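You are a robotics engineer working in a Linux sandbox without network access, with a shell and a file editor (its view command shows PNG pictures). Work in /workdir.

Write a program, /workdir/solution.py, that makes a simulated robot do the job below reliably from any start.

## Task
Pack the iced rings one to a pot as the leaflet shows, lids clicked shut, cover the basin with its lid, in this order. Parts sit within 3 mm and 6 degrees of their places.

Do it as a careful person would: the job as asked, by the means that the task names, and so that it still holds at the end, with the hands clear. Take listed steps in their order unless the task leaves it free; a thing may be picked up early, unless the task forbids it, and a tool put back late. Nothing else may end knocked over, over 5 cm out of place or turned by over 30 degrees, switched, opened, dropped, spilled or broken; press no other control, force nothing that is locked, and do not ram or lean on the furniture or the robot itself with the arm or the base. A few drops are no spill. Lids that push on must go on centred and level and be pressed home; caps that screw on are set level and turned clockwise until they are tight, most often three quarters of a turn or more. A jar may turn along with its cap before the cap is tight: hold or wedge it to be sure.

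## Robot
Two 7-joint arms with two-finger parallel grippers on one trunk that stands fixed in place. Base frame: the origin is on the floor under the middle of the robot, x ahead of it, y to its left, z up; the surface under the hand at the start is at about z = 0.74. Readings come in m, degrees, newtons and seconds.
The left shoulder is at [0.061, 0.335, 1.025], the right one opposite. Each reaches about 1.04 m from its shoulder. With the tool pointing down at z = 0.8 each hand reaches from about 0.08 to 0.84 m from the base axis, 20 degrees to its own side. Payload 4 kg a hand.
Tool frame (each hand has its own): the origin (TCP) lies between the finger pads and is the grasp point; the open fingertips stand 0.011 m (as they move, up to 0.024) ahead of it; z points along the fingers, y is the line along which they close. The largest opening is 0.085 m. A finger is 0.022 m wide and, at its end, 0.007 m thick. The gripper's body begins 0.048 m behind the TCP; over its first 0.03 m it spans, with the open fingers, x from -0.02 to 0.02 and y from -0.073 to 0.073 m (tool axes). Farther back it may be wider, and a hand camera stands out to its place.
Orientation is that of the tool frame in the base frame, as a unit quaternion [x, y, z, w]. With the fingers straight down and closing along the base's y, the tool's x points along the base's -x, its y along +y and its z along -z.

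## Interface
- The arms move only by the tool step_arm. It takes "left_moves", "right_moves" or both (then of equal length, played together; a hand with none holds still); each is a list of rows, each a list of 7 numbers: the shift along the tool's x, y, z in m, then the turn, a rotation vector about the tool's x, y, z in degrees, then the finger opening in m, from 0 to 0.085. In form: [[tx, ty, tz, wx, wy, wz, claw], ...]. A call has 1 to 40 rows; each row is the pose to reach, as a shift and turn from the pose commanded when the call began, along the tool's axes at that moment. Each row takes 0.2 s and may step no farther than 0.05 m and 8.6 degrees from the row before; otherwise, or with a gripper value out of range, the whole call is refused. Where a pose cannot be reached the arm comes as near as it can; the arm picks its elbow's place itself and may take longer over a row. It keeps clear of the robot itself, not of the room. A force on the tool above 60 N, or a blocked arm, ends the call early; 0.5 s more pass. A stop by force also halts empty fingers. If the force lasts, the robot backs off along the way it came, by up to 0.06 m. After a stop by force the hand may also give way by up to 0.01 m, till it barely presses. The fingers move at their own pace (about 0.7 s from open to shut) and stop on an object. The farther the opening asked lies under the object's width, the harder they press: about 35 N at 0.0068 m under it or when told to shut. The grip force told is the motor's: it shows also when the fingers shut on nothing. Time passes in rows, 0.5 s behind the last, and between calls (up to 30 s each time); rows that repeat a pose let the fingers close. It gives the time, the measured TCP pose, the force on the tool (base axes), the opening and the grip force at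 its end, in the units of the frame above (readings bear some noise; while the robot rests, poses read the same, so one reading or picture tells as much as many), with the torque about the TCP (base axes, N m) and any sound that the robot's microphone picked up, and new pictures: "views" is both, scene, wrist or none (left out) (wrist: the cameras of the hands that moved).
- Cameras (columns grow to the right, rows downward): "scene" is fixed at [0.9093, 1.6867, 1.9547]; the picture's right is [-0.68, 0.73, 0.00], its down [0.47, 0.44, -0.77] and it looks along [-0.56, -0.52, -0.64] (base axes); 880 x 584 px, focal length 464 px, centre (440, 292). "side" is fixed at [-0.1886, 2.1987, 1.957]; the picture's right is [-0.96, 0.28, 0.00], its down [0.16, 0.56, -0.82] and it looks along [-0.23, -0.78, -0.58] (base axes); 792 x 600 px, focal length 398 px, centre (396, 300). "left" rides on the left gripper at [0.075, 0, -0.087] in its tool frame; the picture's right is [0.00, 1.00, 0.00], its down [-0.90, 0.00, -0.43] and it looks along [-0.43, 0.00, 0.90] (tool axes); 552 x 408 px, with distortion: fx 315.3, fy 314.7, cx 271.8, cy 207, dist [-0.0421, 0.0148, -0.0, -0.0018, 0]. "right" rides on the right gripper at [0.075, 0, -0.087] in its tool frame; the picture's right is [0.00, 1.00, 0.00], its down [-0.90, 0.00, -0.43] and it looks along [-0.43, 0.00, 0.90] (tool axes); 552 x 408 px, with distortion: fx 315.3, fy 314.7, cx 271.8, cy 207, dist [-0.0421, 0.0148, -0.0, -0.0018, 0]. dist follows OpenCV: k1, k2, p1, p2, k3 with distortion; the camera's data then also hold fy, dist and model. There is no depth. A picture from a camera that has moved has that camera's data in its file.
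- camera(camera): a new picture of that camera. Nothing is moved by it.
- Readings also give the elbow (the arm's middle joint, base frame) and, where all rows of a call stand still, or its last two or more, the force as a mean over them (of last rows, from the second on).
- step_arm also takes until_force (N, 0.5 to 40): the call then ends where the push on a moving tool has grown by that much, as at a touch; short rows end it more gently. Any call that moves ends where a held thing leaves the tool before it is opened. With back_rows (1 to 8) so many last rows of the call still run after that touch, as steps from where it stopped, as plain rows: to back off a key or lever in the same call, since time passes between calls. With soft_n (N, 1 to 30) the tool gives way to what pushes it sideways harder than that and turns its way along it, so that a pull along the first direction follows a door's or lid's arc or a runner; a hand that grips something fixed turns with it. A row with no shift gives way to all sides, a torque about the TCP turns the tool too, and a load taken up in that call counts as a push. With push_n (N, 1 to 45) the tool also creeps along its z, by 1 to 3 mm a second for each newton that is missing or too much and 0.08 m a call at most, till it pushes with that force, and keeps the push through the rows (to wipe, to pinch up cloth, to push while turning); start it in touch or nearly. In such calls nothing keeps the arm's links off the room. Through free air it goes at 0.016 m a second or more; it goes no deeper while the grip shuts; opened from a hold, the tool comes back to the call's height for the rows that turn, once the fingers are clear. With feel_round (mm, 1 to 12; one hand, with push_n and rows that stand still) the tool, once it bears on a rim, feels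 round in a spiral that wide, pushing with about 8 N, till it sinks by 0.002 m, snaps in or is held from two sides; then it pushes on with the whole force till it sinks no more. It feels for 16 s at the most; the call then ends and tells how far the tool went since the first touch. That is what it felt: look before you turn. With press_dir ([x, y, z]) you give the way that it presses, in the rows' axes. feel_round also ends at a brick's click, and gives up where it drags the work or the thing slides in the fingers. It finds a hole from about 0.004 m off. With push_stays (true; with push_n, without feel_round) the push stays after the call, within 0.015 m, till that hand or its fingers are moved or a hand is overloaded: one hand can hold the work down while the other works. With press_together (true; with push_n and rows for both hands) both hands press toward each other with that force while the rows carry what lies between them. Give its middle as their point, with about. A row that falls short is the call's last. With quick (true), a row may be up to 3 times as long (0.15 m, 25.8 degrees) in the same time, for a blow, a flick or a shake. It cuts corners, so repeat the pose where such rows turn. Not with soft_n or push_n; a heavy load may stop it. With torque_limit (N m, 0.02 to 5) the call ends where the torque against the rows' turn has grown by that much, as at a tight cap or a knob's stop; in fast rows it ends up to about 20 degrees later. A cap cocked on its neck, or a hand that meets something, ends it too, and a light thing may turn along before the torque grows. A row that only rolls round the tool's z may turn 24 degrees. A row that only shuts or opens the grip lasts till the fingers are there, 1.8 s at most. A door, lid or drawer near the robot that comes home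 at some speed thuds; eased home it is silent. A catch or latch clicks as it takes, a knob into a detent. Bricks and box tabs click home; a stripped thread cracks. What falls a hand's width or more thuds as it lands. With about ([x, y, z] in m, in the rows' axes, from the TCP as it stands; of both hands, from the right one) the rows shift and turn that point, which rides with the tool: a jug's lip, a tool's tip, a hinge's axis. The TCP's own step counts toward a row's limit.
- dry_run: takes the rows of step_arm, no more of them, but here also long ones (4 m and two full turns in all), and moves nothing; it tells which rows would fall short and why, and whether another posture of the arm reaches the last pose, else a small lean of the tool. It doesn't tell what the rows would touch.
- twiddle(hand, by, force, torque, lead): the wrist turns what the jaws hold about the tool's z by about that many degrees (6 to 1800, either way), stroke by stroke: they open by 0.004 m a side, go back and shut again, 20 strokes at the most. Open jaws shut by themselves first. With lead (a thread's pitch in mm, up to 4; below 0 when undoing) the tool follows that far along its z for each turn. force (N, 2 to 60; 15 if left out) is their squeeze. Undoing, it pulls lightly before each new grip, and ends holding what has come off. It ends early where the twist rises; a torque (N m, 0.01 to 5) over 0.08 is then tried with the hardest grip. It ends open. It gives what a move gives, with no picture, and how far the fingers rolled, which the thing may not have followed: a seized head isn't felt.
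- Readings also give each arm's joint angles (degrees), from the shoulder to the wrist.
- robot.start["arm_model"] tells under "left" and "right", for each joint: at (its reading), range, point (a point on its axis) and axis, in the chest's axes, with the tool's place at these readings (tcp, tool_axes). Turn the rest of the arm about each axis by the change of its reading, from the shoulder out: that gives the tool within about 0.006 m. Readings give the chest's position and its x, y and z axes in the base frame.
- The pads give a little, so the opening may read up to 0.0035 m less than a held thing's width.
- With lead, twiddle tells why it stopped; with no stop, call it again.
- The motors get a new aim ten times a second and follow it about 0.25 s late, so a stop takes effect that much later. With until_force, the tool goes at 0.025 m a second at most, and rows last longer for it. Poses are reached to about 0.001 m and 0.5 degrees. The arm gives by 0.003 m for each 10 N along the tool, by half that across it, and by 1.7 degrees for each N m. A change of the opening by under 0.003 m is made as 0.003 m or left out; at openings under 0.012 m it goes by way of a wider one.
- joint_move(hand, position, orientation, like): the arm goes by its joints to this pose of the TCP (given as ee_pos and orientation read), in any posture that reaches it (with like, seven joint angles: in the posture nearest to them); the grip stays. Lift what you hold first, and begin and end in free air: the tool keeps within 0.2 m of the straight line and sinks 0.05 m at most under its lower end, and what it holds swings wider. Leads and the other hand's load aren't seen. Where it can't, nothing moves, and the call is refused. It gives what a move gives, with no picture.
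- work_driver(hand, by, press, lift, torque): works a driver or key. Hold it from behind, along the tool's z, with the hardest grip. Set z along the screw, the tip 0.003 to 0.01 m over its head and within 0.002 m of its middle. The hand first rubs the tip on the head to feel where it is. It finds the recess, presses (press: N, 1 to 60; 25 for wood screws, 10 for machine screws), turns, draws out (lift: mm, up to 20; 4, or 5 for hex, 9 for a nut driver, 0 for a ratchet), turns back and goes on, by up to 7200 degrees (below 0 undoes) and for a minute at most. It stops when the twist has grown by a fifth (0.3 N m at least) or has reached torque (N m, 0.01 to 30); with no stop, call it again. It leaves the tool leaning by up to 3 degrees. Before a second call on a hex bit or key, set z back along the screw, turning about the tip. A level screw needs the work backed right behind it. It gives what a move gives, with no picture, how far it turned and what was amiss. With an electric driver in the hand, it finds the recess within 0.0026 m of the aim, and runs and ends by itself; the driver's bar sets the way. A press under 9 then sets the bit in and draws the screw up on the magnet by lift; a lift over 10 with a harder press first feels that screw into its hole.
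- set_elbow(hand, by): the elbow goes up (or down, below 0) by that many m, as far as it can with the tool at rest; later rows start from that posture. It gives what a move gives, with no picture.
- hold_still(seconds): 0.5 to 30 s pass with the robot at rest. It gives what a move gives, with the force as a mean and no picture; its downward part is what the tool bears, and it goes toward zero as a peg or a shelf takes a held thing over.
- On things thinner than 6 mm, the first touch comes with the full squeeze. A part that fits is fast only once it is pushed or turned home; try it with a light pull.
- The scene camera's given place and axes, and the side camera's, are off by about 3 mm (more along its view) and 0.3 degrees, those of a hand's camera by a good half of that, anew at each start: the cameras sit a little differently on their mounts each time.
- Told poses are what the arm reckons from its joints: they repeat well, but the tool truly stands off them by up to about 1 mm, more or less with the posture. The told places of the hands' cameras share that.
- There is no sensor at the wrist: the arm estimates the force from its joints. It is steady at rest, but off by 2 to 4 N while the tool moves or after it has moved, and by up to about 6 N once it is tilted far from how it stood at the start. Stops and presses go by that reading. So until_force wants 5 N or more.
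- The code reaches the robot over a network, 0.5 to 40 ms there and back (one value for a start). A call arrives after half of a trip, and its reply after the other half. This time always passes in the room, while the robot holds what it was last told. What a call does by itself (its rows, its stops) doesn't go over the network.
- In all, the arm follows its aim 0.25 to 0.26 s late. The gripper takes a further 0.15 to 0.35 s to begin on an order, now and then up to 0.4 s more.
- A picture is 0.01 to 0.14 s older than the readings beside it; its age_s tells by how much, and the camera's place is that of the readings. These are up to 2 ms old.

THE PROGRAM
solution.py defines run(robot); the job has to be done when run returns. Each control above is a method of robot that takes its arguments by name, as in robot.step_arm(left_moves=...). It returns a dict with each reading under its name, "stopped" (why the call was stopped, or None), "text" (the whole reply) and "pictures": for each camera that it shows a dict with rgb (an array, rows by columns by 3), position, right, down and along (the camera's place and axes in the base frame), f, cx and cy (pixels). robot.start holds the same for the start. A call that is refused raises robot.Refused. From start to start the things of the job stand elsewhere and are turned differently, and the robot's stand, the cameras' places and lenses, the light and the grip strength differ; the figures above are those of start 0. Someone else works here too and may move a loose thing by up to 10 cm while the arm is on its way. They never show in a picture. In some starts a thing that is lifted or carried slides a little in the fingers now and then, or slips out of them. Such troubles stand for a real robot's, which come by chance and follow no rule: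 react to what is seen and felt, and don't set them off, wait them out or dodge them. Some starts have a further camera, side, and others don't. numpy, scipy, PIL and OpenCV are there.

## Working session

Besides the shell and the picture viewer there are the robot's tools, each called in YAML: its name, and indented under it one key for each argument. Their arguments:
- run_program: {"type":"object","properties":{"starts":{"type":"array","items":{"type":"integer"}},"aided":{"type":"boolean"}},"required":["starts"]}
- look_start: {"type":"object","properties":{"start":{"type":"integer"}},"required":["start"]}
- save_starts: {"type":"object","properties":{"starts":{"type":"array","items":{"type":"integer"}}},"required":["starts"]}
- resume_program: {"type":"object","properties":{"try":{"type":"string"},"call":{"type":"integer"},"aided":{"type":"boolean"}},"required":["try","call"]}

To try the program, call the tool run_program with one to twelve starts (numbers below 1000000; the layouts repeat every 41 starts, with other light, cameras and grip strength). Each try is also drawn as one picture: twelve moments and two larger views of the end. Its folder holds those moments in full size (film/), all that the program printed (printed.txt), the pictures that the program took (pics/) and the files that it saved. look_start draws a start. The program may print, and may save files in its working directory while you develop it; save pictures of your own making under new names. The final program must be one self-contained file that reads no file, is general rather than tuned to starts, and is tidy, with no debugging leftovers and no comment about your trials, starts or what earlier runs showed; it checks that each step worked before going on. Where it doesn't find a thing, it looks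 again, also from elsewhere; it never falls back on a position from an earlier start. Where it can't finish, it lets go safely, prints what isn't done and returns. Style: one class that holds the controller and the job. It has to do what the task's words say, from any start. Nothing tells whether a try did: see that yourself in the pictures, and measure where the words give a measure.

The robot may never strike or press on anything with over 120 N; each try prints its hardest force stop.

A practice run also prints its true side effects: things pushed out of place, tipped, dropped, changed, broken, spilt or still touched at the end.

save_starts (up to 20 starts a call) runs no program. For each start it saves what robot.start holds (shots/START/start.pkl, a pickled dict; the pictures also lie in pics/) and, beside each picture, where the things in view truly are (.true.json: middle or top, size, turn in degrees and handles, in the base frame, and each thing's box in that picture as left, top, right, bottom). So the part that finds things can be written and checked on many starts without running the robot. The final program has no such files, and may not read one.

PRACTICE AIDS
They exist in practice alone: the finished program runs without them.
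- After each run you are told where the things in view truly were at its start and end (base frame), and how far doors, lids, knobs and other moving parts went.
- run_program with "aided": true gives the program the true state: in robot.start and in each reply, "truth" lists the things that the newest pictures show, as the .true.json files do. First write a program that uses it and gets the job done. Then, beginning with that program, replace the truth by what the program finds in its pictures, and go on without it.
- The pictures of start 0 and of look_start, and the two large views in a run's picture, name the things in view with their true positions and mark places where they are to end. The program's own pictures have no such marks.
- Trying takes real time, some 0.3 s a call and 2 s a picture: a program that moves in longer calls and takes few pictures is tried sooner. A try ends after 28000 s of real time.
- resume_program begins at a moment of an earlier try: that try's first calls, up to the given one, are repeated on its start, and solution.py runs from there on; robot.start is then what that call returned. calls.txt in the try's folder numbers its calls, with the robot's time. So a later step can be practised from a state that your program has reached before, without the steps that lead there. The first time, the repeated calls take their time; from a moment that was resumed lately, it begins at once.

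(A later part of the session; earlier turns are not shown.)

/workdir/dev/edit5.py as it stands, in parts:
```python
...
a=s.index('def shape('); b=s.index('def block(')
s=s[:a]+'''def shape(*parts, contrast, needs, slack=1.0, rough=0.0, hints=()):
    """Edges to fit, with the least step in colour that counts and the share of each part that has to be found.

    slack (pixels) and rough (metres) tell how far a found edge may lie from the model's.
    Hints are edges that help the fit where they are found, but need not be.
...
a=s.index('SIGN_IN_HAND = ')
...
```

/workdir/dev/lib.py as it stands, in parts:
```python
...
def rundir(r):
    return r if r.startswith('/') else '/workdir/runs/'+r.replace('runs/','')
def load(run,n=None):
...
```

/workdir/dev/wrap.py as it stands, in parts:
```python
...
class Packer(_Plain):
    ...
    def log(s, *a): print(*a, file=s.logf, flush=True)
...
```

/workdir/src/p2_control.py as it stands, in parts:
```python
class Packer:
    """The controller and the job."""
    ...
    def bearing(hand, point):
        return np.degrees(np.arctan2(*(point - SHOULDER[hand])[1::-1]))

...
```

```bash
cd /workdir && cat dev/scan.py dev/x_inj.py dev/x_data.py dev/drops.py dev/wrap.py dev/ed.py dev/lib.py build.sh dev/lg.sh dev/resume.py; ls; ls runs 2>/dev/null | tail
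```

```text
__name__='x'
exec(open('/workdir/dev/drops.py').read())
ANY=(0,0,0); E=lambda k,v: float(os.environ.get(k,v))
def rings(*c): return np.vstack([circle(r,z,ANY,spacing=2*np.pi*r/n*.999) for r,z,n in c])
OUT={'pot':SimpleNamespace(rows=rings((.0255,0,28),(.0226,-.0238,12)),tube=0,z=(.764,.808),tilt=100),
     'lid':SimpleNamespace(rows=rings((.0258,0,20),(.0295,-.006,12),(.0295,-.016,12)),tube=0,z=(.755,.80),tilt=45),
     'ring':SimpleNamespace(rows=rings((.011,0,24),(.011,0,12)),tube=np.r_[[E('TO',.007)]*24,[-E('TI',.0062)]*12],z=(.747,.807),tilt=90)}
C=E('C',8)
def field(P,w,kind):
    if kind=='ring':
        gy,gx=np.gradient(w.image.min(2)); f=np.stack([gx,gy],-1); e=gx*gx+gy*gy
        f/=np.sqrt(np.maximum(e,E('D',.5)*cv2.dilate(e,np.ones((3,3))))+C*4)[...,None]
    else:
        gy,gx=np.gradient(w.image,axis=(0,1)); f=np.stack([(gx*gx-gy*gy).sum(-1),(2*gx*gy).sum(-1)],-1)
        e=(gx*gx+gy*gy).sum(-1)
        f/=(np.maximum(e,E('D',.5)*cv2.dilate(e,np.ones((3,3))))+C)[...,None]
    free=w.free.copy()
    loops=[apply(P.board.place,r[:,0]) for r in WELL_EDGES]+[apply(P.board.place,r[:,0])-.01*UP for r in WELL_EDGES] if kind!='ring' else []
    for t in P.things:
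        if (kind=='ring')!=(t.kind is RING): continue
        for r,z in {'pot':[(.0255,0),(.0226,-.0238)],'lid':[(.0258,0),(.0295,-.006),(.0295,-.016)],'ring':[(.018,0),(.015,0),(.005,0)]}.get(t.kind.name,[]): loops.append(apply(t.place,circle(r,z,ANY)[:,0]))
    cv2.polylines(free,[P.project(w,l).clip(-3000,3000).round().astype(np.int32) for l in loops],True,0,3)
    if kind=='pot':
        r,g,b=np.moveaxis(w.image,-1,0); free&=cv2.dilate(((r+g-2*b)>.25*(r+g+b)).astype(np.uint8),np.ones((7,7)))
    return f*free[...,None]
def like(P,V,F,m,H,signed):
    R=Rotation.from_rotvec(H[:,3:]).as_matrix().swapaxes(1,2)
    pts=H[:,None,:3]+m.rows[:,0]@R; ah=pts+1e-4*m.rows[:,3]@R; S=[]
    for w,f in zip(V,F):
        px=P.project(w,pts); al=P.project(w,ah)-px; al/=norm(al,axis=-1,keepdims=True)+1e-12
        if signed:
            out=al[...,::-1]*[-1,1]; out*=np.sign((out*(px-px.mean(1,keepdims=True))).sum(-1,keepdims=True))
            px=px+out*(m.tube*w.focal[0]/norm(H[:,:3]-w.camera[:3,3],axis=1)[:,None])[...,None]
            S.append(-((P.sample(f,px)*out).sum(-1)*np.sign(m.tube)).mean(1))
        else:
            s=P.sample(f,px); S.append(-(s[...,0]*(al[...,0]**2-al[...,1]**2)+s[...,1]*2*al[...,0]*al[...,1]).mean(1))
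    return (np.mean(S,0)+np.min(S,0))/2
def scan(P,V,kind,near,radius=.035,N=E('N',8),seed=0):
    rng=np.random.default_rng(seed); m=OUT[kind]; F0=[field(P,w,kind) for w in V]; n=int(20000*N)
    a=rng.random(n)*2*np.pi; t=np.radians(m.tilt)*rng.random(n)**2
    H=np.c_[near[:2]+radius*rng.normal(size=(n,2)),rng.uniform(*m.z,n),t*np.cos(a),t*np.sin(a),0*a]
    for keep,blur in ((1000,E('B',3)),(500,2.2),(200,1.5),(60,1),(20,.7),(10,.5),(1,.5)):
        F=[cv2.GaussianBlur(f,(0,0),blur) for f in F0]
        S=np.concatenate([like(P,V,F,m,H[i:i+1000],kind=='ring') for i in range(0,len(H),1000)])
        o=np.argsort(-S); H,S=H[o],S[o]
        i=np.sort(np.unique(np.round(H/([.003*blur]*3+[.3*blur]*3)),axis=0,return_index=True)[1])[:keep]
        best=H[0],S[0]
        H=np.repeat(H[i],40,0); H[np.arange(len(H))%40>0]+=rng.normal(size=(len(i)*39,6))*([.0007*blur]*3+[.06*blur]*2+[0])
    return nudged(np.eye(4),best[0][:3],best[0][3:]),best[1]
if len(sys.argv)>1:
    kind=sys.argv[1]; ims=[]; t0=time.time(); out=[]; olds=[]; last=None
    for d in drops(kind):
        Ps=[load(d.run,d.n+i) for i in range(3)]; P=Ps[0][0]; V=[w for _,w in Ps]
        if d.run!=last: olds=[]
        last=d.run
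        for T in olds: P.add(KINDS[kind],T)
        T,s=scan(P,V,kind,d.at); olds.append(T); tilt=np.degrees(np.arccos(T[2,2])); c=apply(T,[0,0,{'pot':-.0125,'lid':-.008,'ring':0}[kind]])
        e=f"{norm(c-d.centre)*1e3:.0f}mm/{tilt-min(d.tilt,180-d.tilt if kind=='ring' else 999):.0f}" if d.tilt is not None else f"?z{c[2]*1e3-740:.0f}t{tilt:.0f}"
        if d.tilt is not None and norm(c-d.centre)>.008: e+=f"(far{norm((d.at-d.centre)[:2])*1e3:.0f})"
        out.append(f"{d.run[-2:]}/{d.n}:{s:.2f},{e}")
        w=V[1]; im=w.rgb.copy()
        for p in P.project(w,apply(T,(circle(.018,0,ANY) if kind=='ring' else OUT[kind].rows)[:,0])): cv2.circle(im,tuple(map(int,p.round())),1,(255,0,0),-1)
        w.name=f"{d.run[-2:]}/{d.n} {s:.2f}"; ims.append(crop(P,w,im,d.centre if d.tilt is not None else [*d.at[:2],.765],size=(200,170),k=1))
    print(' '.join(out),time.time()-t0); sheet(ims,f'/workdir/v/{kind}.png',cols=10)


_Base = Packer
class Packer(_Base):
    """Drops things on purpose, to practise the recovery."""
    def __init__(s, robot):
        super().__init__(robot); s.armed = False
        s.rng = np.random.default_rng(int(abs(robot.start["left_ee_pos"][0] * 1e4 + robot.start["right_ee_pos"][1] * 1e5)) + globals().get("SEED", 0))
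    def play(s, hand, poses, **o):
        if s.armed and s.load and s.who().endswith("travel") and len(poses) > 11:
            s.armed = False
            k = int(s.rng.integers(2, len(poses) - 5))
            if s.rng.random() < .25 and s.load.thing.kind in (POT, LID, RING):
                return super().play(hand, poses, **o) or setattr(s, "armed", "late")
            return s.drop(hand, poses, k)
        if s.armed == "late" and s.load and s.who().endswith("travel"):
            s.armed = False
            return s.drop(hand, poses, int(s.rng.integers(0, 3)))
        return super().play(hand, poses, **o)
    def drop(s, hand, poses, k):
        poses = poses[:k + 4]; axes = (s.aim[hand] @ FLIP)[:3, :3]
        rows = [[*map(float, a @ axes), *map(float, np.degrees(b @ axes)), float(min(OPEN, s.opening[hand] + (0.014 if i >= k else 0)))] for i, (a, b) in enumerate(change(s.aim[hand], g) for g in poses)]
        s.state = s.robot.step_arm(**{hand + "_moves": rows}, views="none"); s.aim[hand] = s.tool(hand)
        s.dropped = (s.load.thing.kind, poses[k] @ s.load.held, s.load.thing.icing)
        s.log("DROP", s.load.thing.kind.name, s.dropped[1][:3, 3].round(3))
        s.opening[hand] = min(OPEN, s.opening[hand] + 0.014)
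        return _Base.play(s, hand, [s.aim[hand]] * 2, views="none")

_Inj = Packer
class Packer(_Inj):
    def persist(s, name, step):
        drop = name in ["set pot 4", "set pot 5", "set pot 6", "fill pot 2", "fill pot 3", "shut pot 2", "shut pot 3", "set the sign up", "cover the basin"]
        if name.startswith(("fill", "shut")) and name[-1] in "456":
            n = int(name[-1]) - 1; well = WELLS[n - 3]; drop = True
            step = partial(s.set_ring, well, [None, "plain", "plain", "white", "pink", "green"][n]) if name[0] == "f" else partial(s.set_lid, well)
        if not drop: return super().persist(name, step)
        s.cur = name; s.log("=====", name); s.setbacks = 0; s.armed = True; s.dropped = None; s.lost = None
        try:
            s.park(); step()
        except Exception as e: s.log("!!!!", repr(e))
        s.armed = False; s.lost = None
        try:
            if s.dropped:
                kind, T, icing = s.dropped; hand = s.busy; p = np.array([*T[:2, 3], .765]); s.cur = "data " + kind.name
                tn = {"pot": "biscuit pot", "ring": "iced ring", "lid": "pot lid", "sign": "flavour sign", "basin lid": "wide blue lid"}[kind.name]
                b = s.bearing(hand, p)
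                v = s.overlook(hand, p, .27 if kind is not COVER else .4, b)
                known = [t.place[:2, 3] for t in s.things if t.kind is kind] + [x for k, x in getattr(s, "olds", []) if k is kind]
                c = [t for t in v.truth if t["name"] == tn and min([norm(x - t["centre"][:2]) for x in known], default=1) > .004]
                if c:
                    t = min(c, key=lambda t: norm(p[:2] - t["centre"][:2])); p = np.array(t["centre"]); s.olds = getattr(s, "olds", []) + [(kind, p[:2])]
                    s.log("LANDED", s.nv, kind.name, icing, T[:3, 3].round(3), t["centre"], t["tilt"], t["foot_top_z"])
                else: s.log("LANDED", s.nv, kind.name, icing, T[:3, 3].round(3), "?")
                if kind is not COVER:
                    s.overlook(hand, p, .18, b - 25, 45); s.overlook(hand, p, .18, b + 25, 10)
            else: s.recover()
        except Exception as e: s.log("!!!!", repr(e))
        return True
exec(open('/workdir/dev/lib.py').read())
def drops(kind,pat='022_*'):
    for run in sorted(glob.glob(rundir(pat))):
        for l in open(run+'/log.txt'):
            m=re.match(r'LANDED (\d+) '+kind+r' (\S+) \[([^]]*)\] (?:\?|\[([^]]*)\] (\d+))',l)
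            if m: yield SimpleNamespace(run=run,n=int(m[1]),icing=m[2],at=np.array(m[3].split(),float),centre=m[4] and np.array(m[4].split(','),float),tilt=m[5] and int(m[5]))
if __name__=='__main__':
    ims=[]
    for d in drops(sys.argv[1]):
        P,w=load(d.run,d.n+int(sys.argv[2])); w.name=f"{d.run[-2:]}/{d.n} t{d.tilt}"
        ims.append(crop(P,w,w.rgb,d.centre if d.tilt is not None else [*d.at[:2],.765],size=(200,170),k=1))
    sheet(ims,cols=10)


# ---- development wrapper
import pickle, sys, time, traceback
_Plain = Packer
def _truth(s):
    t = s.get("truth") or []
    return t["things"] if isinstance(t, dict) else t
class Packer(_Plain):
    def __init__(s, robot):
        s.logf = open("log.txt", "w"); s.nv = 0; s.cur = ""; s.t0 = time.time()
        super().__init__(robot)
        s.skip = None
        if "RESUME" in globals():
            import base64
            d = pickle.loads(base64.b64decode(RESUME)); s.skip = d["step"]; s.mount = d["mount"]; s.busy = d["busy"]
            s.rightmost = d["rightmost"]; s.opening = d["opening"]
            K = {k.name: k for k in (BOARD, TRAY, BASIN, COVER, SIGN, POT, LID, RING)}
            for t in d["things"]:
                t = dict(t); t = s.add(K[t.pop("kind")], **t)
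                for a, k in (("board", BOARD), ("tray", TRAY), ("basin", BASIN), ("cover", COVER)):
                    if t.kind is k: setattr(s, a, t)
    def snapshot(s, name):
        pickle.dump(dict(step=name, time=s.state["time_s"], mount=s.mount, busy=s.busy, rightmost=s.rightmost, opening=s.opening,
                         things=[{**vars(t), "kind": t.kind.name} for t in s.things]), open("s_" + name.replace(" ", "_") + ".pkl", "wb"))
    def log(s, *a): print(*a, file=s.logf, flush=True)
    def who(s):
        f = sys._getframe(2); n = []
        while f and f.f_code.co_name not in ("persist", "work"):
            if f.f_code.co_name not in ("move", "play", "make_view", "fit", "wrapped"): n.append(f.f_code.co_name)
            f = f.f_back
        return ">".join(n[::-1])
    def persist(s, name, step):
        if s.skip not in (None, name): return True
        s.skip = None
        if name == globals().get("STOP"): s.skip = "nothing"; return True
        s.snapshot(name)
        s.cur = name; s.log("=====", name, round(time.time() - s.t0))
        def wrapped():
            try: step()
            except Exception as e:
                s.log("!!!!", repr(e))
                if not isinstance(e, RuntimeError): s.log(traceback.format_exc())
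                raise
        return super().persist(name, wrapped)
    def play(s, hand, poses, **o):
        s.calls = getattr(s, "calls", 0) + 1
        try: super().play(hand, poses, **o)
        finally:
            d = s.state; T = s.tool(hand); sh, tu = change(poses[-1], T)
            extra = [l for l in d["text"].split("\n") if not l.startswith(("left_", "right_", "chest", "time_s", "pictures")) and "joints allow" not in l]
            s.log(f"{d['time_s']:6.1f} {hand[0]} {s.who()} n{len(poses)} p", T[:3, 3].round(4), f"y{yaw_of(T):.0f} pi{np.degrees(np.arcsin(T[2,0])):.0f} e", (sh * 1e3).round(1), f"{np.degrees(norm(tu)):.1f} F", d[hand + "_contact_force"], "w", d[hand + "_width"], d[hand + "_finger_force"], "q", np.round(d[hand + "_joint angles"]).astype(int), "ey", round(d[hand + "_elbow"][1], 2), str(extra)[:200] if extra else "")
    def unfold(s, hand, posture):
        q = np.round(s.state[hand + "_joint angles"]).astype(int); t = s.state["time_s"]; super().unfold(hand, posture); d = s.state
        s.log(f"   unfold {hand}", q, np.round(d[hand + "_joint angles"]).astype(int), f"{d['time_s']-t:.1f}", d["stopped"])
    def make_view(s, hand, picture):
        v = super().make_view(hand, picture); s.nv += 1; v.n = s.nv; v.truth = _truth(s.state)
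        keep = {k: x for k, x in s.state.items() if k != "pictures"}
        pic = dict(picture); pic["rgb"] = cv2.imencode(".png", picture["rgb"], [cv2.IMWRITE_PNG_COMPRESSION, 1])[1]
        pickle.dump(dict(state=keep, hand=hand, picture=pic, mount=s.mount, step=s.cur, who=s.who(),
                         load=s.load and (s.load.thing.kind.name, s.load.held),
                         things=[(t.kind.name, t.place, t.well, t.icing) for t in s.things]), open(f"v{s.nv:03d}.pkl", "wb"))
        s.log(f"   view {s.nv}")
        return v
    def fit(s, view, model, place, free="xyw", reach=8):
        r = super().fit(view, model, place, free, reach)
        names = {id(v): k for k, v in globals().items()}; names.update({id(v.model): k for k, v in globals().items() if hasattr(v, "model")})
        nm = names.get(id(model), "BOARD"); who = s.who().split(">")[-1]
        tn = {"EMP": "biscuit pot", "POT": "biscuit pot", "RIN": "iced ring", "LID": "pot lid", "SIG": "flavour sign", "BOA": "filling board", "COV": "wide blue lid", "KNO": "wide blue lid", "BAS": "shallow blue basin"}.get(nm[:3])
        c = [t for t in getattr(view, "truth", []) if t["name"] == tn]; err = ""
        if c:
            t = min(c, key=lambda t: norm(np.array(t["centre"][:2]) - r.place[:2, 3]))
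            if norm(r.place[:2, 3] - t['centre'][:2]) < .02: err = f"err {((r.place[:2, 3] - t['centre'][:2]) * 1e3).round(1)} top {t['foot_top_z'][1]} tilt {t['tilt']}"
        if who not in ("notice", "<listcomp>", "see_sign") or (who == "notice" and (r.good or r.support > .4)):
            s.log(f"     fit {nm} {who} {'ok' if r.good else 'NO'} sup {r.support:.2f} sh {r.shown:.2f}", r.place[:3, 3].round(4), f"y{yaw_of(r.place):.1f} d", ((r.place - place)[:3, 3] * 1e3).round(1), err)
        return r
    def see_sign(s, view):
        a = view.tool @ s.load.held; super().see_sign(view); s.log("     see_sign", *[x.round(4) for x in change(a, view.tool @ s.load.held)])
    def plan(s, things, goal, usual):
        t = time.time(); p = super().plan(things, goal, usual); T = p.place @ p.grip
        s.log(f"   plan {p.hand} {p.thing.kind.name}", p.place[:2, 3].round(3), f"yaw {yaw_of(T):.0f} pitch {np.degrees(np.arcsin(T[2,0])):.0f} clear {s.clearance([T], p.thing.kind.gap, p.thing)[0]*1e3:.1f} t {time.time()-t:.1f}")
        return p
np.set_printoptions(suppress=True, linewidth=200)
def sub(f,*pairs):
    p='/workdir/src/'+f; s=open(p).read()
    for a,b in zip(pairs[::2],pairs[1::2]):
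        assert s.count(a)==1,(s.count(a),a); s=s.replace(a,b)
    open(p,'w').write(s)
def method(f,name,text):
    import re
    p='/workdir/src/'+f; s=open(p).read()
    m=re.search(r'(    @staticmethod\n)?    def '+name+r'\(.*?\n(?=\n    (def |@|# ---)|\n\ndef |\n?\Z)',s,re.S); assert m,name
    s=s[:m.start()]+text.strip('\n')+'\n'+s[m.end():] if text.strip() else s[:m.start()]+s[m.end()+1:]
    open(p,'w').write(s)
import sys,glob,pickle,time,re,os
import numpy as np, cv2
np.set_printoptions(suppress=True,precision=4,linewidth=170)
exec(''.join(open('/workdir/src/'+f).read() for f in sorted(os.listdir('/workdir/src')) if f.endswith('.py')))
KINDS={k.name:k for k in (BOARD,TRAY,BASIN,COVER,SIGN,POT,LID,RING)}
def rundir(r):
    return r if r.startswith('/') else '/workdir/runs/'+r.replace('runs/','')
def load(run,n=None):
    f=run if n is None else f'{rundir(run)}/v{n:03d}.pkl'
    d=pickle.load(open(f,'rb')); pic=d['picture']; pic['rgb']=cv2.imdecode(pic['rgb'],1)
    P=Packer(SimpleNamespace(start=d['state'])); P.mount=d['mount']
    for nm,pl,we,ic in d['things']:
        t=P.add(KINDS[nm],pl,well=we,icing=ic)
        for a,k in(('board',BOARD),('tray',TRAY),('basin',BASIN),('cover',COVER)):
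            if t.kind is k: setattr(P,a,t)
    if d['load']: P.load=SimpleNamespace(thing=SimpleNamespace(kind=KINDS[d['load'][0]]),held=d['load'][1],hand=d['hand'])
    w=P.make_view(d['hand'],pic); w.rgb=pic['rgb']; t=d['state'].get('truth') or []; w.truth=t['things'] if isinstance(t,dict) else t
    w.name=f.split('start')[1].replace('.pkl','')+' '+d['step']; w.who=d['who']; w.step=d['step']; w.d=d
    return P,w
def views(pat,who='',step=''):
    for run in sorted(glob.glob(rundir(pat))):
        cur='';last=''
        for l in open(run+'/log.txt'):
            if l.startswith('====='): cur=l
            elif l.startswith('   view'):
                if re.search(who,last) and re.search(step,cur): yield load(run,int(l.split()[1]))
            elif re.match(r'\s*\d+\.\d [lr] ',l): last=l.split()[2]
def draw(P,w,items,mask=True):
    im=w.rgb.copy()
    if mask:
        c=cv2.findContours(w.free,cv2.RETR_LIST,cv2.CHAIN_APPROX_NONE)[0]; cv2.drawContours(im,c,-1,(255,0,255),1)
    for m,T in items:
        e=P.edges(w,m,T,3); Q=P.project(w,apply(T,e.points))
        for p,s,f,o in zip(Q,e.shown,e.found,e.offset):
            if s: cv2.circle(im,(int(round(p[0])),int(round(p[1]))),1,(0,255,0) if f and abs(o)<m.slack else (255,0,0),-1)
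    cv2.putText(im,w.name,(5,20),0,0.6,(255,0,0),2)
    return im
def crop(P,w,im,pt,size=(184,136),k=3):
    p=P.project(w,np.array([pt]))[0]; im=cv2.resize(cv2.getRectSubPix(im,size,tuple(map(float,p))),None,fx=k,fy=k,interpolation=cv2.INTER_CUBIC)
    cv2.putText(im,w.name,(5,20),0,0.6,(255,0,0),2); return im
def sheet(ims,out='/workdir/v/a.png',cols=4):
    ims=list(ims); cols=min(cols,len(ims))
    while len(ims)%cols: ims.append(ims[0]*0)
    cv2.imwrite(out,np.vstack([np.hstack(ims[i:i+cols]) for i in range(0,len(ims),cols)])[:,:,::-1])
def near(w,name,p):
    t=[x for x in w.truth if x['name']==name]
    return min(t,key=lambda x:np.linalg.norm(np.array(x['centre'][:2])-p[:2])) if t else None
def old(run,n):
    d=pickle.load(open(f'{run}/{n}.pkl','rb')); P=Packer(SimpleNamespace(start=d))
    M=pickle.load(open('/workdir/dev/mounts.pkl','rb'))
    if run in M: P.mount=M[run]
    h=[k for k in d['pictures'] if k in('left','right')][0]
    w=P.make_view(h,d['pictures'][h]); w.rgb=d['pictures'][h]['rgb']; t=d.get('truth',[]); w.truth=t['things'] if isinstance(t,dict) else t; w.name=run[-2:]+n
    return P,w
OLD=sorted(glob.glob('/workdir/runs/010_*'))
def offsets(P,w,m,T,reach=3):
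    e=P.edges(w,m,T,reach); depth=(apply(inv(w.camera),T[:3,3]))[2]; k=depth/w.focal[0]*1e3; out=[]
    for p in m.parts:
        s=p&e.shown; f=s&e.found&(np.abs(e.offset)<2)
        out+=[f.sum()/max(1,s.sum()),np.median(e.offset[f])*k if f.any() else np.nan,np.std(e.offset[f])*k if f.any() else np.nan]
    return out
#!/bin/bash
cd /workdir; cat src/p1_head.py src/p2_control.py src/p3_vision.py src/p4_find.py src/p5_job.py > dev/clean.py
if [ "$1" = clean ]; then cp dev/clean.py solution.py; else cat dev/clean.py dev/wrap.py $1 > solution.py; fi
python3 -c "exec(open('/workdir/solution.py').read())" && wc -l solution.py
#!/bin/bash
# lg.sh run from to [grep-pattern]
sed -n "/===== $2/,/===== $3/p" /workdir/runs/$1/log.txt | grep -E "${4:-.}" | grep -v " notice " | sed -E "s/ q \[[^]]*\] ey [-0-9.]*//; s/\['stops so far: [0-9]+'\]//; s/'stops so far: [0-9]+', //; s/ +/ /g; s/set_[a-z]+>//" | cut -c1-${W:-200}
import sys,pickle,base64,os,re
run,step=sys.argv[1:3]; d=pickle.load(open(f'/workdir/runs/{run}/s_{step}.pkl','rb'))
open('/workdir/dev/x_res.py','w').write(f'\nRESUME={base64.b64encode(pickle.dumps(d)).decode()!r}\n'+(f'STOP={sys.argv[3].replace("_"," ")!r}\n' if len(sys.argv)>3 else '')+(open(os.environ['X']).read() if 'X' in os.environ else ''))
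os.system('/workdir/build.sh dev/x_res.py')
print([l.strip() for l in open(f'/workdir/runs/{run}/calls.txt') if abs(float(l.split()[1])-d['time'])<.15])
bak
build.sh
dev
pics
runs
shots
solution.py
src
start0
v
022_start13
022_start14
022_start15
022_start16
022_start17
022_start18
022_start19
022_start20
022_start21
022_start22
```

```bash
cd /workdir && ls -t v | head -40; ls start0 start0/pics pics | head -40; ls runs | head -20
```

```text
lid.png
ring.png
pot.png
a.png
c.png
b.png
s3.png
s2.png
s1.png
pics:

start0:
pics

start0/pics:
000_left.json
000_left.png
000_right.json
000_right.png
000_scene.json
000_scene.png
000_side.json
000_side.png
002_start1
004_start0
005_start0
006_start0
007_start0
008_start0
009_start0
010_start11
010_start14
010_start16
010_start23
010_start25
010_start3
010_start32
010_start33
010_start34
010_start36
010_start4
010_start5
011_start0
```

```bash
cd /workdir && find . -iname "*leaf*" | head; ls runs/002_start1 runs/002_start1/pics runs/004_start0 runs/004_start0/pics runs/005_start0/pics | head -70
```

```text
runs/002_start1:
pics

runs/002_start1/pics:
000_left.json
000_left.png
000_right.json
000_right.png
000_scene.json
000_scene.png
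000_side.json
000_side.png

runs/004_start0:
calls.txt
film
film.png
l0.pkl
l1.pkl
pics
printed.txt
r0.pkl
r1.pkl
r10.pkl
r2.pkl
r3.pkl
r4.pkl
r5.pkl
r6.pkl
r7.pkl
r8.pkl
r9.pkl
solution.py

runs/004_start0/pics:
000_left.json
000_left.png
000_right.json
000_right.png
000_scene.json
000_scene.png
000_side.json
000_side.png
002_right.json
002_right.png
003_right.json
003_right.png
004_right.json
004_right.png
006_right.json
006_right.png
007_right.json
007_right.png
008_right.json
008_right.png
010_right.json
010_right.png
011_right.json
011_right.png
012_right.json
012_right.png
014_right.json
014_right.png
015_right.json
015_right.png
018_left.json
018_left.png
019_left.json
019_left.png
```

View /workdir/start0/pics/000_right.png

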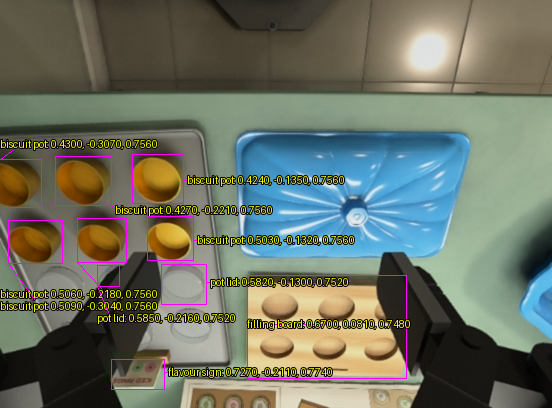

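```bash
cd /workdir && python3 -c "
import cv2,glob,numpy as np
fs=sorted(glob.glob('runs/004_start0/pics/0*_right.png'))[1:]
ims=[cv2.resize(cv2.imread(f),None,fx=.6,fy=.6) for f in fs]
for f,i in zip(fs,ims): cv2.putText(i,f[-13:],(5,20),0,.6,(0,0,255),2)
while len(ims)%4: ims.append(ims[0]*0)
cv2.imwrite('v/a.png',np.vstack([np.hstack(ims[i:i+4]) for i in range(0,len(ims),4)]))"
```

```text
(no output)
```

View /workdir/v/a.png

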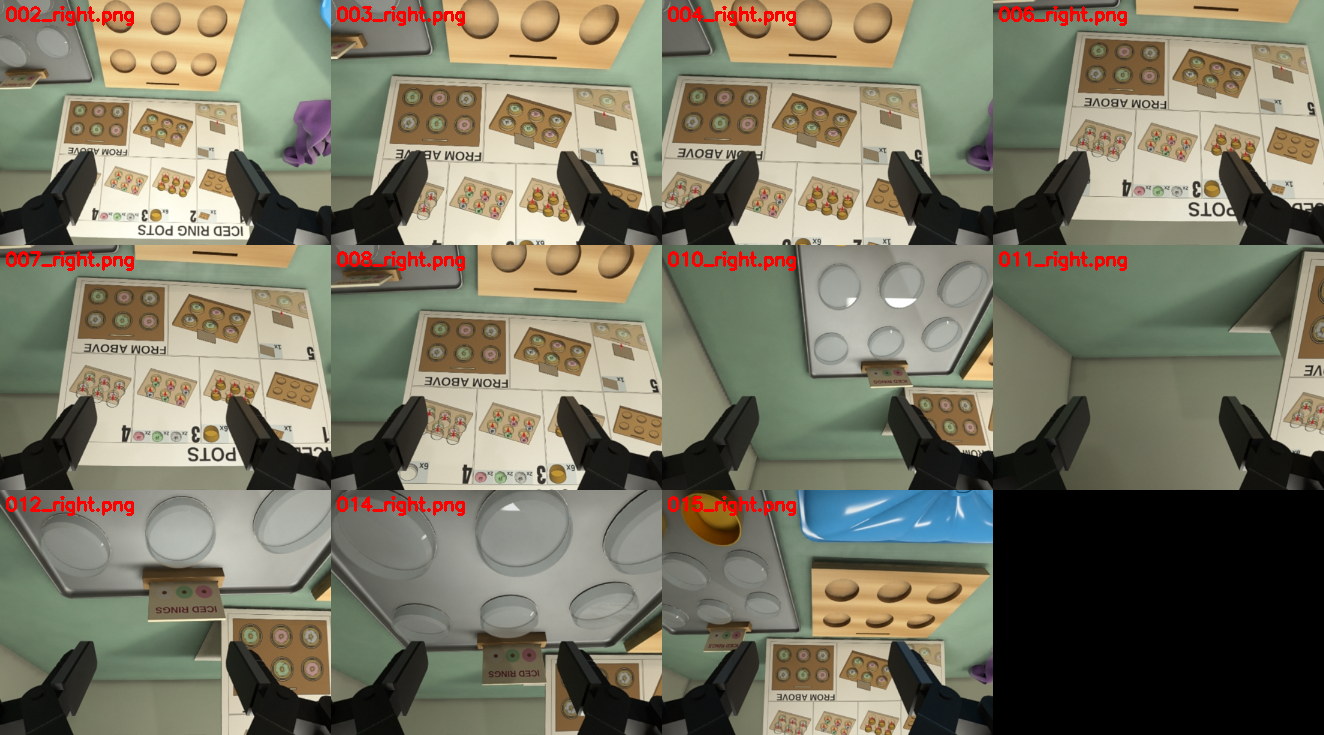

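```bash
cd /workdir && for r in 15 22; do echo "== $r"; grep -n -B14 -A2 "leant\|blocked" runs/022_start$r/log.txt | grep -v " fit \| view " | sed -E "s/ e \[[^]]*\] [0-9.]+ F \[[^]]*\] w [0-9.]+ [0-9.]+//; s/ +/ /g" | cut -c1-210 | head -24; done
```

```text
== 15
647- 804.6 r set_sign>take_sign>take>lower n16 p [ 0.8235 -0.2451 0.7928] y6 pi52 q [ 36 70 55 91 -136 39 98] ey -0.1 
648- 806.1 r set_sign>take_sign>take n3 p [ 0.8235 -0.2451 0.7928] y6 pi52 q [ 36 70 55 91 -136 39 98] ey -0.1 
649- 807.6 r set_sign>take_sign>rise n5 p [ 0.8239 -0.2451 0.8179] y6 pi52 q [ 36 67 55 92 -132 38 96] ey -0.11 
650-DROP sign [0.804 0.009 0.878]
651- 811.9 r set_sign>insert_sign>travel>drop n2 p [0.7903 0.0911 0.8661] y1 pi52 q [ 43 62 6 60 -119 -30 92] ey -0.08 
652-!!!! RuntimeError('the load has left the fingers')
653- 814.8 r overlook>travel n11 p [ 0.7543 -0.014 0.9122] y25 pi26 q [ 7 59 -47 55 -131 -55 156] ey -0.29 
655-LANDED 119 sign None [0.804 0.009 0.878] [0.789, 0.034, 0.774] 89 [0.772, 0.777]
656- 817.7 r overlook>travel n11 p [0.7253 0.0337 0.8483] y-0 pi45 q [ 41 54 3 78 -113 -27 84] ey -0.11 
658- 821.1 r overlook>travel n16 p [0.7616 0.0164 0.8477] y41 pi17 q [ 13 82 -95 32 -86 -83 176] ey -0.25 ['right hand out of reach, approached as far as the arm can: row 10 (row 10: joint 7 at its end (1 is at
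659-!!!! RuntimeError('the right hand fell short')
660-===== cover the basin
661: 826.2 r park>travel n23 p [ 0.4566 -0.1948 1.0883] y2 pi10 q [ -29 46 -107 90 -126 -99 111] ey -0.49 ['the right upper arm leant on something, up to 70 N', 'hardest press of base, trunk or arm so far: 69 N
662-!!!! RuntimeError('the right hand was stopped')
663- 827.4 r recover n3 p [ 0.4567 -0.1947 1.0882] y2 pi10 q [ -30 46 -107 90 -126 -99 111] ey -0.49 ['hardest press of base, trunk or arm so far: 69 N', 'stops so far: 1']
664- 828.6 r recover>travel n4 p [ 0.4566 -0.1947 1.0883] y2 pi10 q [ -30 46 -107 90 -126 -99 111] ey -0.49 ['hardest press of base, trunk or arm so far: 69 N', 'stops so far: 1']
665-===== clear the hands 981
666: 829.5 r park>travel n5 p [ 0.4592 -0.2086 1.0898] y1 pi10 q [ -31 46 -108 90 -126 -99 112] ey -0.5 ['the right upper arm leant on something, up to 27 N', 'hardest press of base, trunk or arm so far: 69 N',
667: 830.6 r recover n3 p [ 0.4593 -0.2087 1.0899] y1 pi10 q [ -31 46 -108 90 -126 -100 112] ey -0.5 ['the right upper arm leant on something, up to 7 N', 'hardest press of base, trunk or arm so far: 69 N', 'st
668: 832.0 r recover>travel n4 p [ 0.4593 -0.2087 1.0899] y1 pi10 q [ -31 46 -108 90 -126 -100 112] ey -0.5 ['the right upper arm leant on something, up to 6 N', 'hardest press of base, trunk or arm so far: 69 
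669: 833.7 r park>travel n5 p [ 0.4546 -0.1937 1.0906] y2 pi10 q [ -30 46 -107 90 -126 -99 112] ey -0.49 ['the right upper arm leant on something, up to 68 N', 'hardest press of base, trunk or arm so far: 69 N'
670- 834.8 r recover n3 p [ 0.4547 -0.1938 1.0907] y2 pi10 q [ -30 46 -107 90 -126 -99 112] ey -0.49 ['hardest press of base, trunk or arm so far: 69 N', 'stops so far: 3']
671- 836.1 r recover>travel n4 p [ 0.4546 -0.1938 1.0907] y2 pi10 q [ -30 46 -107 90 -126 -99 112] ey -0.49 ['hardest press of base, trunk or arm so far: 69 N', 'stops so far: 3']
672: 838.3 r park>travel n6 p [ 0.4552 -0.1956 1.0914] y2 pi10 q [ -30 45 -107 89 -126 -99 112] ey -0.49 ['the right upper arm leant on something, up to 61 N', 'hardest press of base, trunk or arm so far: 69 N'
== 22
605- 740.5 r set_lid>bring>carry>line_up>travel n7 p [0.7429 0.2122 0.8433] y40 pi36 q [ 50 71 43 40 -55 45 24] ey -0.03 
606- 743.8 r set_lid>bring>carry>line_up>lower n15 p [0.7443 0.2132 0.8133] y40 pi37 q [ 50 72 41 42 -56 40 26] ey -0.03 ["stopped in row 14 (right hand): the force on the tool changed by as much as was asked; 
609- 746.2 r set_lid>bring>carry>line_up>travel n9 p [0.6979 0.1583 0.8424] y50 pi36 q [ 43 58 22 63 -53 33 51] ey -0.09 
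613- 748.5 r set_lid>bring>carry>line_up>travel n8 p [0.7441 0.2121 0.8428] y50 pi36 q [ 43 70 29 38 -48 45 35] ey -0.06 
614- 752.0 r set_lid>bring>carry>line_up>lower n15 p [0.7456 0.2129 0.8123] y50 pi37 q [ 43 72 27 39 -49 41 37] ey -0.06 
617-!!!! RuntimeError('the lid cannot be lined up with its place')
618- 757.2 r recover>put_back>travel n23 p [ 0.6255 -0.1892 0.8392] y30 pi35 q [-15 42 -32 112 -72 -6 100] ey -0.41 
619: 759.1 r recover>put_back>lower n23 p [ 0.6244 -0.1813 0.8333] y31 pi36 q [-18 45 -39 113 -65 -14 95] ey -0.43 ['the right upper arm leant on something, up to 82 N', 'hardest press of base, trunk or arm so 
620: 759.7 r recover>put_back>travel n6 p [ 0.6252 -0.1728 0.8373] y32 pi38 q [-20 46 -42 113 -61 -14 94] ey -0.44 ['the right upper arm leant on something, up to 78 N', 'hardest press of base, trunk or arm so 
621: 760.3 r recover>put_back>travel n6 p [ 0.6256 -0.1788 0.8339] y32 pi37 q [-20 46 -42 113 -60 -15 94] ey -0.44 ['the right upper arm leant on something, up to 78 N', 'hardest press of base, trunk or arm so 
622: 760.9 r recover>put_back>travel n6 p [ 0.6258 -0.1842 0.8301] y32 pi37 q [-20 46 -41 113 -60 -15 94] ey -0.44 ['the right upper arm leant on something, up to 56 N', 'hardest press of base, trunk or arm so 
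623-===== clear the hands 961
624: 761.5 r <lambda>>put_back>travel n6 p [ 0.6257 -0.1894 0.827 ] y31 pi36 q [-19 47 -40 113 -60 -15 94] ey -0.44 ['the right upper arm leant on something, up to 54 N', 'hardest press of base, trunk or arm so
625-!!!! RuntimeError('the right hand was stopped')
626: 763.2 r recover>put_back>travel n6 p [ 0.6255 -0.1976 0.8394] y29 pi36 q [-17 42 -34 112 -68 -9 96] ey -0.42 ['the right upper arm leant on something, up to 40 N', 'hardest press of base, trunk or arm so f
627: 766.0 r recover>put_back>lower n25 p [ 0.6246 -0.161 0.8334] y34 pi38 q [-20 48 -42 112 -58 -14 92] ey -0.44 ['the right upper arm leant on something, up to 93 N', 'hardest press of base, trunk or arm so f
628: 766.7 r recover>put_back>travel n7 p [ 0.6249 -0.1657 0.8296] y34 pi38 q [-20 48 -42 113 -56 -14 92] ey -0.44 ['the right upper arm leant on something, up to 92 N', 'hardest press of base, trunk or arm so 
629: 767.3 r recover>put_back>travel n6 p [ 0.6253 -0.1774 0.8225] y33 pi37 q [-20 48 -41 113 -56 -15 92] ey -0.44 ['the right upper arm leant on something, up to 62 N', 'hardest press of base, trunk or arm so 
630: 768.0 r recover>put_back>travel n6 p [ 0.6254 -0.1776 0.8227] y33 pi37 q [-19 48 -41 113 -57 -15 92] ey -0.44 ['the right upper arm leant on something, up to 46 N', 'hardest press of base, trunk or arm so 
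631: 768.6 r recover>put_back>travel n6 p [ 0.6254 -0.1751 0.8235] y34 pi37 q [-19 48 -41 113 -55 -15 91] ey -0.44 ['the right upper arm leant on something, up to 64 N', 'hardest press of base, trunk or arm so 
632: 769.2 r recover>put_back>travel n6 p [ 0.6263 -0.1807 0.8199] y33 pi37 q [-19 48 -41 113 -54 -16 91] ey -0.44 ['the right upper arm leant on something, up to 64 N', 'hardest press of base, trunk or arm so 
```

```bash
cd /workdir && cat dev/kin.py; sed -n 1,200p runs/022_start13/log.txt | grep -E "=====|unfold| r " | sed -n 12,60p | sed -E "s/ e \[[^]]*\] [0-9.]+ F \[[^]]*\] w [0-9.]+ [0-9.]+//; s/ +/ /g" | cut -c1-170
```

```text
import numpy as np, pickle
from scipy.spatial.transform import Rotation as Rot
class Kin:
    def __init__(s,start,h):
        m=start['arm_model'][h]
        A=np.array(start['chest axes']).T; c=np.array(start['chest position'])
        s.at=np.array(m['at']); s.rng=np.array(m['range'])
        s.pt=np.array(m['point'])@A.T+c; s.ax=np.array(m['axis'])@A.T; s.ax/=np.linalg.norm(s.ax,axis=1)[:,None]
        s.tcp=A@np.array(m['tcp'])+c; s.R=A@np.array(m['tool_axes']).T
    def fk(s,q):
        R=np.eye(3); t=np.zeros(3); P=[];Z=[]
        for i in range(7):
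            P.append(R@s.pt[i]+t); Z.append(R@s.ax[i])
            Ri=Rot.from_rotvec(s.ax[i]*np.radians(q[i]-s.at[i])).as_matrix()
            t=t+R@(s.pt[i]-Ri@s.pt[i]); R=R@Ri
        return R@s.tcp+t,R@s.R,np.array(P),np.array(Z)
    def ik(s,p,R,q0,it=80):
        q=np.array(q0,float)
        for _ in range(it):
            a,B,P,Z=s.fk(q)
            e=np.r_[p-a,0.3*Rot.from_matrix(R@B.T).as_rotvec()]
            J=np.vstack([np.cross(Z,a-P).T,0.3*Z.T])
            dq=J.T@np.linalg.solve(J@J.T+1e-4*np.eye(6),e)
            dq*=min(1,0.2/np.abs(dq).max())
            q=np.clip(q+np.degrees(dq),s.rng[:,0]+1,s.rng[:,1]-1)
            if np.linalg.norm(e)<1e-4: break
        return q,np.linalg.norm(e)
def tool(yaw,pitch):
    return (Rot.from_euler('z',yaw,degrees=True)*Rot.from_euler('y',-pitch,degrees=True)).as_matrix()@np.diag([1.,-1,-1])
if __name__=='__main__':
    st=pickle.load(open('shots/0/start.pkl','rb'))
    for h in('left','right'):
        k=Kin(st,h); print(h,np.linalg.norm(np.diff(np.vstack([k.pt,k.tcp]),axis=0),axis=1).round(4))
        sg=1 if h=='left' else -1
        for p,yaw,pit in [([0.45,0.3*sg,1.0],0,0),([0.45,0.3*sg,0.95],0,25),([0.4,0.3*sg,0.76],0,45),([0.35,0.3*sg,0.76],0,45),([0.35,0.3*sg,0.9],0,45),([0.35,0.3*sg,0.76],0,25),([0.805,-0.2*sg,0.77],-36*sg,45),([0.805,-0.2*sg,0.87],-36*sg,45),([0.805,-0.2*sg,0.77],-20*sg,45),([0.805,0.075*sg*-1,0.79],-29*sg,28),([0.86,-0.121*sg,0.8],0,45),([0.86,-0.121*sg,0.8],0,55),([0.86,-0.121*sg,0.8],0,65)]:
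            q,e=k.ik(np.array(p),tool(yaw,pit),[0,20,0,90,0,70,0])
            print(p,yaw,pit,q.round(0),round(e,4))
    for s in range(0,40,7):
        d=pickle.load(open(f'shots/{s}/start.pkl','rb'))
        print(s,[(d['pictures'][h]['f'],d['pictures'][h]['fy'],d['pictures'][h]['cx'],d['pictures'][h]['dist']) for h in('left','right')],d['chest position'])
 37.1 r calibrate>travel n12 p [ 0.6678 -0.0147 0.8482] y28 pi33 q [ 15 46 -20 90 -133 -18 141] ey -0.26 
===== check the left camera 40
 41.6 r park>travel n19 p [ 0.4603 -0.2198 1.0901] y0 pi10 q [ -31 15 -62 90 -161 -74 146] ey -0.39 
 unfold right [ -31 15 -62 90 -161 -74 146] [ 17 7 0 92 3 72 -18] 11.8 None
 unfold left [-14 6 -3 93 -2 71 11] [-14 6 -3 93 -2 71 11] 0.7 None
===== find the tray and the basin 73
 unfold right [ 17 7 -1 92 3 72 -18] [ 17 7 -1 92 3 72 -18] 0.7 None
 unfold left [30 7 47 94 -8 72 19] [-13 6 -1 93 -2 71 12] 3.0 None
 unfold left [-15 6 -4 93 -2 71 12] [-15 6 -4 93 -2 71 12] 1.0 None
 unfold right [ 17 7 -1 92 3 72 -18] [ 80 29 99 93 -32 82 19] 5.0 None
 101.6 r survey>find>overlook>travel n8 p [ 0.4884 -0.2738 1.1083] y0 pi26 q [ 93 24 114 103 -33 64 27] ey -0.15 
===== set pot 1 105
 104.8 r park>travel n8 p [ 0.4599 -0.2197 1.0899] y0 pi10 q [ 81 28 98 93 -31 81 18] ey -0.13 
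 unfold left [-15 6 -4 93 -2 71 12] [-15 6 -4 93 -2 71 12] 0.7 None
 unfold right [ 81 28 98 93 -31 81 18] [ 81 29 99 93 -32 82 19] 0.7 None
 109.3 r set_pot>bring>carry>fetch>gather>overlook>travel n13 p [ 0.4274 -0.333 0.917 ] y-0 pi26 q [ 67 13 81 138 -53 22 57] ey -0.24 
 112.3 r set_pot>bring>carry>fetch>travel n10 p [ 0.5115 -0.4183 0.8475] y-10 pi30 q [ 27 34 53 132 -105 29 102] ey -0.23 
 116.3 r set_pot>bring>carry>fetch>take>lower n16 p [ 0.5111 -0.4186 0.8046] y-10 pi30 q [ 26 43 54 134 -117 37 112] ey -0.21 
 118.8 r set_pot>bring>carry>fetch>take>lower n10 p [ 0.5123 -0.4188 0.7846] y-10 pi30 q [ 25 48 53 134 -122 41 114] ey -0.2 
 120.9 r set_pot>bring>carry>fetch>take n3 p [ 0.5123 -0.4188 0.7849] y-10 pi30 q [ 25 48 53 135 -122 41 114] ey -0.2 
 126.6 r set_pot>bring>carry>line_up>travel n26 p [0.6296 0.0297 0.86 ] y30 pi30 q [ 58 48 44 90 -64 33 47] ey -0.06 
 128.6 r set_pot>bring>carry>line_up>travel n7 p [0.6912 0.0631 0.8593] y30 pi30 q [ 54 56 46 74 -60 41 36] ey -0.05 
 132.8 r set_pot>bring>carry>line_up>lower n18 p [0.6922 0.064 0.8059] y30 pi30 q [ 54 60 44 75 -66 36 41] ey -0.04 
 136.2 r set_pot>bring>carry>lower n14 p [0.6923 0.0644 0.7881] y30 pi30 q [ 53 62 43 75 -66 35 41] ey -0.04 
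 137.5 r set_pot>bring>release n4 p [0.6925 0.0644 0.7881] y30 pi30 q [ 53 62 43 75 -66 35 41] ey -0.04 
 139.4 r set_pot>bring>release>rise n7 p [0.6919 0.0647 0.8328] y30 pi30 q [ 54 59 45 74 -62 39 37] ey -0.04 
===== set pot 2 151
 144.6 r park>travel n23 p [ 0.4592 -0.2197 1.0902] y0 pi10 q [ 82 20 88 94 -21 76 8] ey -0.18 
 unfold left [-15 6 -4 93 -2 71 12] [-15 6 -4 93 -2 71 12] 0.7 None
 unfold right [ 82 20 88 94 -21 76 8] [ 80 29 99 93 -32 82 19] 1.3 None
 150.3 r set_pot>bring>carry>fetch>travel n14 p [ 0.5116 -0.247 0.8479] y10 pi30 q [ 52 36 59 133 -104 32 99] ey -0.14 
 154.4 r set_pot>bring>carry>fetch>take>lower n16 p [ 0.5112 -0.2474 0.8045] y10 pi30 q [ 50 46 58 135 -117 41 108] ey -0.1 
 157.0 r set_pot>bring>carry>fetch>take>lower n10 p [ 0.5117 -0.2477 0.7844] y10 pi30 q [ 50 50 57 135 -121 44 111] ey -0.09 
 158.5 r set_pot>bring>carry>fetch>take n3 p [ 0.5116 -0.2476 0.7848] y10 pi30 q [ 50 50 57 135 -121 44 111] ey -0.09 
 162.4 r set_pot>bring>carry>line_up>travel n17 p [ 0.6319 -0.0514 0.8583] y30 pi30 q [ 55 47 50 98 -77 38 66] ey -0.08 
 164.4 r set_pot>bring>carry>line_up>travel n7 p [ 0.6924 -0.0155 0.8583] y30 pi30 q [ 52 55 52 83 -72 44 54] ey -0.06 
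 168.7 r set_pot>bring>carry>line_up>lower n18 p [ 0.693 -0.0166 0.8055] y30 pi30 q [ 50 58 48 84 -78 39 60] ey -0.06 
 172.0 r set_pot>bring>carry>lower n14 p [ 0.6929 -0.0161 0.7879] y30 pi30 q [ 50 60 46 85 -81 37 63] ey -0.06 
 173.3 r set_pot>bring>release n4 p [ 0.6927 -0.0162 0.7874] y30 pi30 q [ 50 60 46 85 -81 37 63] ey -0.06 
 175.3 r set_pot>bring>release>rise n7 p [ 0.6923 -0.0163 0.8326] y30 pi30 q [ 52 56 50 84 -76 41 58] ey -0.06 
===== set pot 3 194
 180.0 r park>travel n21 p [ 0.4595 -0.2194 1.0898] y-0 pi10 q [ 82 26 96 93 -28 80 15] ey -0.14 
 unfold left [-15 6 -4 93 -2 71 12] [-15 6 -4 93 -2 71 12] 0.8 None
 unfold right [ 82 26 96 93 -28 80 15] [ 80 29 99 93 -32 82 19] 0.9 None
 185.7 r set_pot>bring>carry>fetch>travel n15 p [ 0.512 -0.3339 0.8483] y20 pi30 q [ 14 28 32 131 -95 30 121] ey -0.29 
 189.6 r set_pot>bring>carry>fetch>take>lower n16 p [ 0.5117 -0.3338 0.8043] y20 pi30 q [ 14 36 34 133 -110 36 135] ey -0.28 
 192.1 r set_pot>bring>carry>fetch>take>lower n10 p [ 0.5119 -0.3341 0.7843] y20 pi30 q [ 14 41 34 133 -116 40 140] ey -0.27 
 194.2 r set_pot>bring>carry>fetch>take n3 p [ 0.5117 -0.3341 0.7847] y20 pi30 q [ 14 41 34 133 -116 40 140] ey -0.27 
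 198.1 r set_pot>bring>carry>line_up>travel n17 p [ 0.6261 -0.1199 0.8589] y20 pi30 q [ 43 39 34 105 -67 22 59] ey -0.15 
```

```bash
cd /workdir && cat > dev/e6.py <<'E'
exec(open('/workdir/dev/lib.py').read())
for run in sorted(glob.glob(rundir(sys.argv[1]))):
    try: d=pickle.load(open(run+'/s_set_pot_1.pkl','rb'))
    except: continue
    ty=[t['place'][1,3] for t in d['things'] if t['kind']=='tray'][0]; b=[t['place'][:3,3] for t in d['things'] if t['kind']=='board'][0]
    cur='';m={}
    for l in open(run+'/log.txt'):
        if l.startswith('====='): cur=l.split()[1]+l.split()[2][:3]
        k=re.match(r'\s*\d+\.\d r .* ey (\S+)',l)
        if k: m[cur]=min(m.get(cur,1),float(k[1]))
    print(run[-7:],'wall %.2f'%(ty-.28),'board bearing %.0f'%Packer.bearing('right',b),' '.join(f'{k}:{v-(ty-.28):.2f}' for k,v in m.items()))
E
python3 dev/e6.py '022_*'; ls runs | cut -c1-3 | uniq -c | tr '\n' ' '
```

```text
start13 wall -0.61 board bearing 28 findthe:0.46 checkthe:0.22 setpot:0.32 fillpot:0.52 shutpot:0.39 setthe:0.28 coverthe:0.22
start14 wall -0.54 board bearing 40 findthe:0.46 checkthe:0.15 setpot:0.12 fillpot:0.24 shutpot:0.22 setthe:0.15 coverthe:0.13
start15 wall -0.54 board bearing 32 findthe:0.45 checkthe:0.14 setpot:0.33 fillpot:0.40 shutpot:0.34 setthe:0.25 coverthe:0.05 clearthe:0.04
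start16 wall -0.51 board bearing 33 findthe:0.42 checkthe:0.14 setpot:0.20 fillpot:0.23 shutpot:0.19 setthe:0.10 coverthe:0.31
start17 wall -0.56 board bearing 31 findthe:0.43 checkthe:0.18 setpot:0.21 fillpot:0.30 shutpot:0.33 setthe:0.26 coverthe:0.06
start18 wall -0.56 board bearing 28 findthe:0.44 checkthe:0.17 setpot:0.37 fillpot:0.42 shutpot:0.25 setthe:0.18 coverthe:0.06
start19 wall -0.65 board bearing 23 findthe:0.48 checkthe:0.26 setpot:0.31 fillpot:0.36 shutpot:0.37 setthe:0.13 coverthe:0.19
start20 wall -0.62 board bearing 25 findthe:0.49 checkthe:0.23 setpot:0.14 fillpot:0.37 shutpot:0.35 setthe:0.37 coverthe:0.38
start21 wall -0.56 board bearing 33 findthe:0.44 checkthe:0.17 setpot:0.23 fillpot:0.26 shutpot:0.39 setthe:0.21 coverthe:0.07
start22 wall -0.47 board bearing 36 findthe:0.40 checkthe:0.10 setpot:0.20 fillpot:0.20 shutpot:0.03 clearthe:0.03
      1 002       1 004       1 005       1 006       1 007       1 008       1 009      12 010       1 011       1 012       1 013       1 014       1 015       1 016       1 017       3 018       1 019       6 020       6 021      10 022 
```

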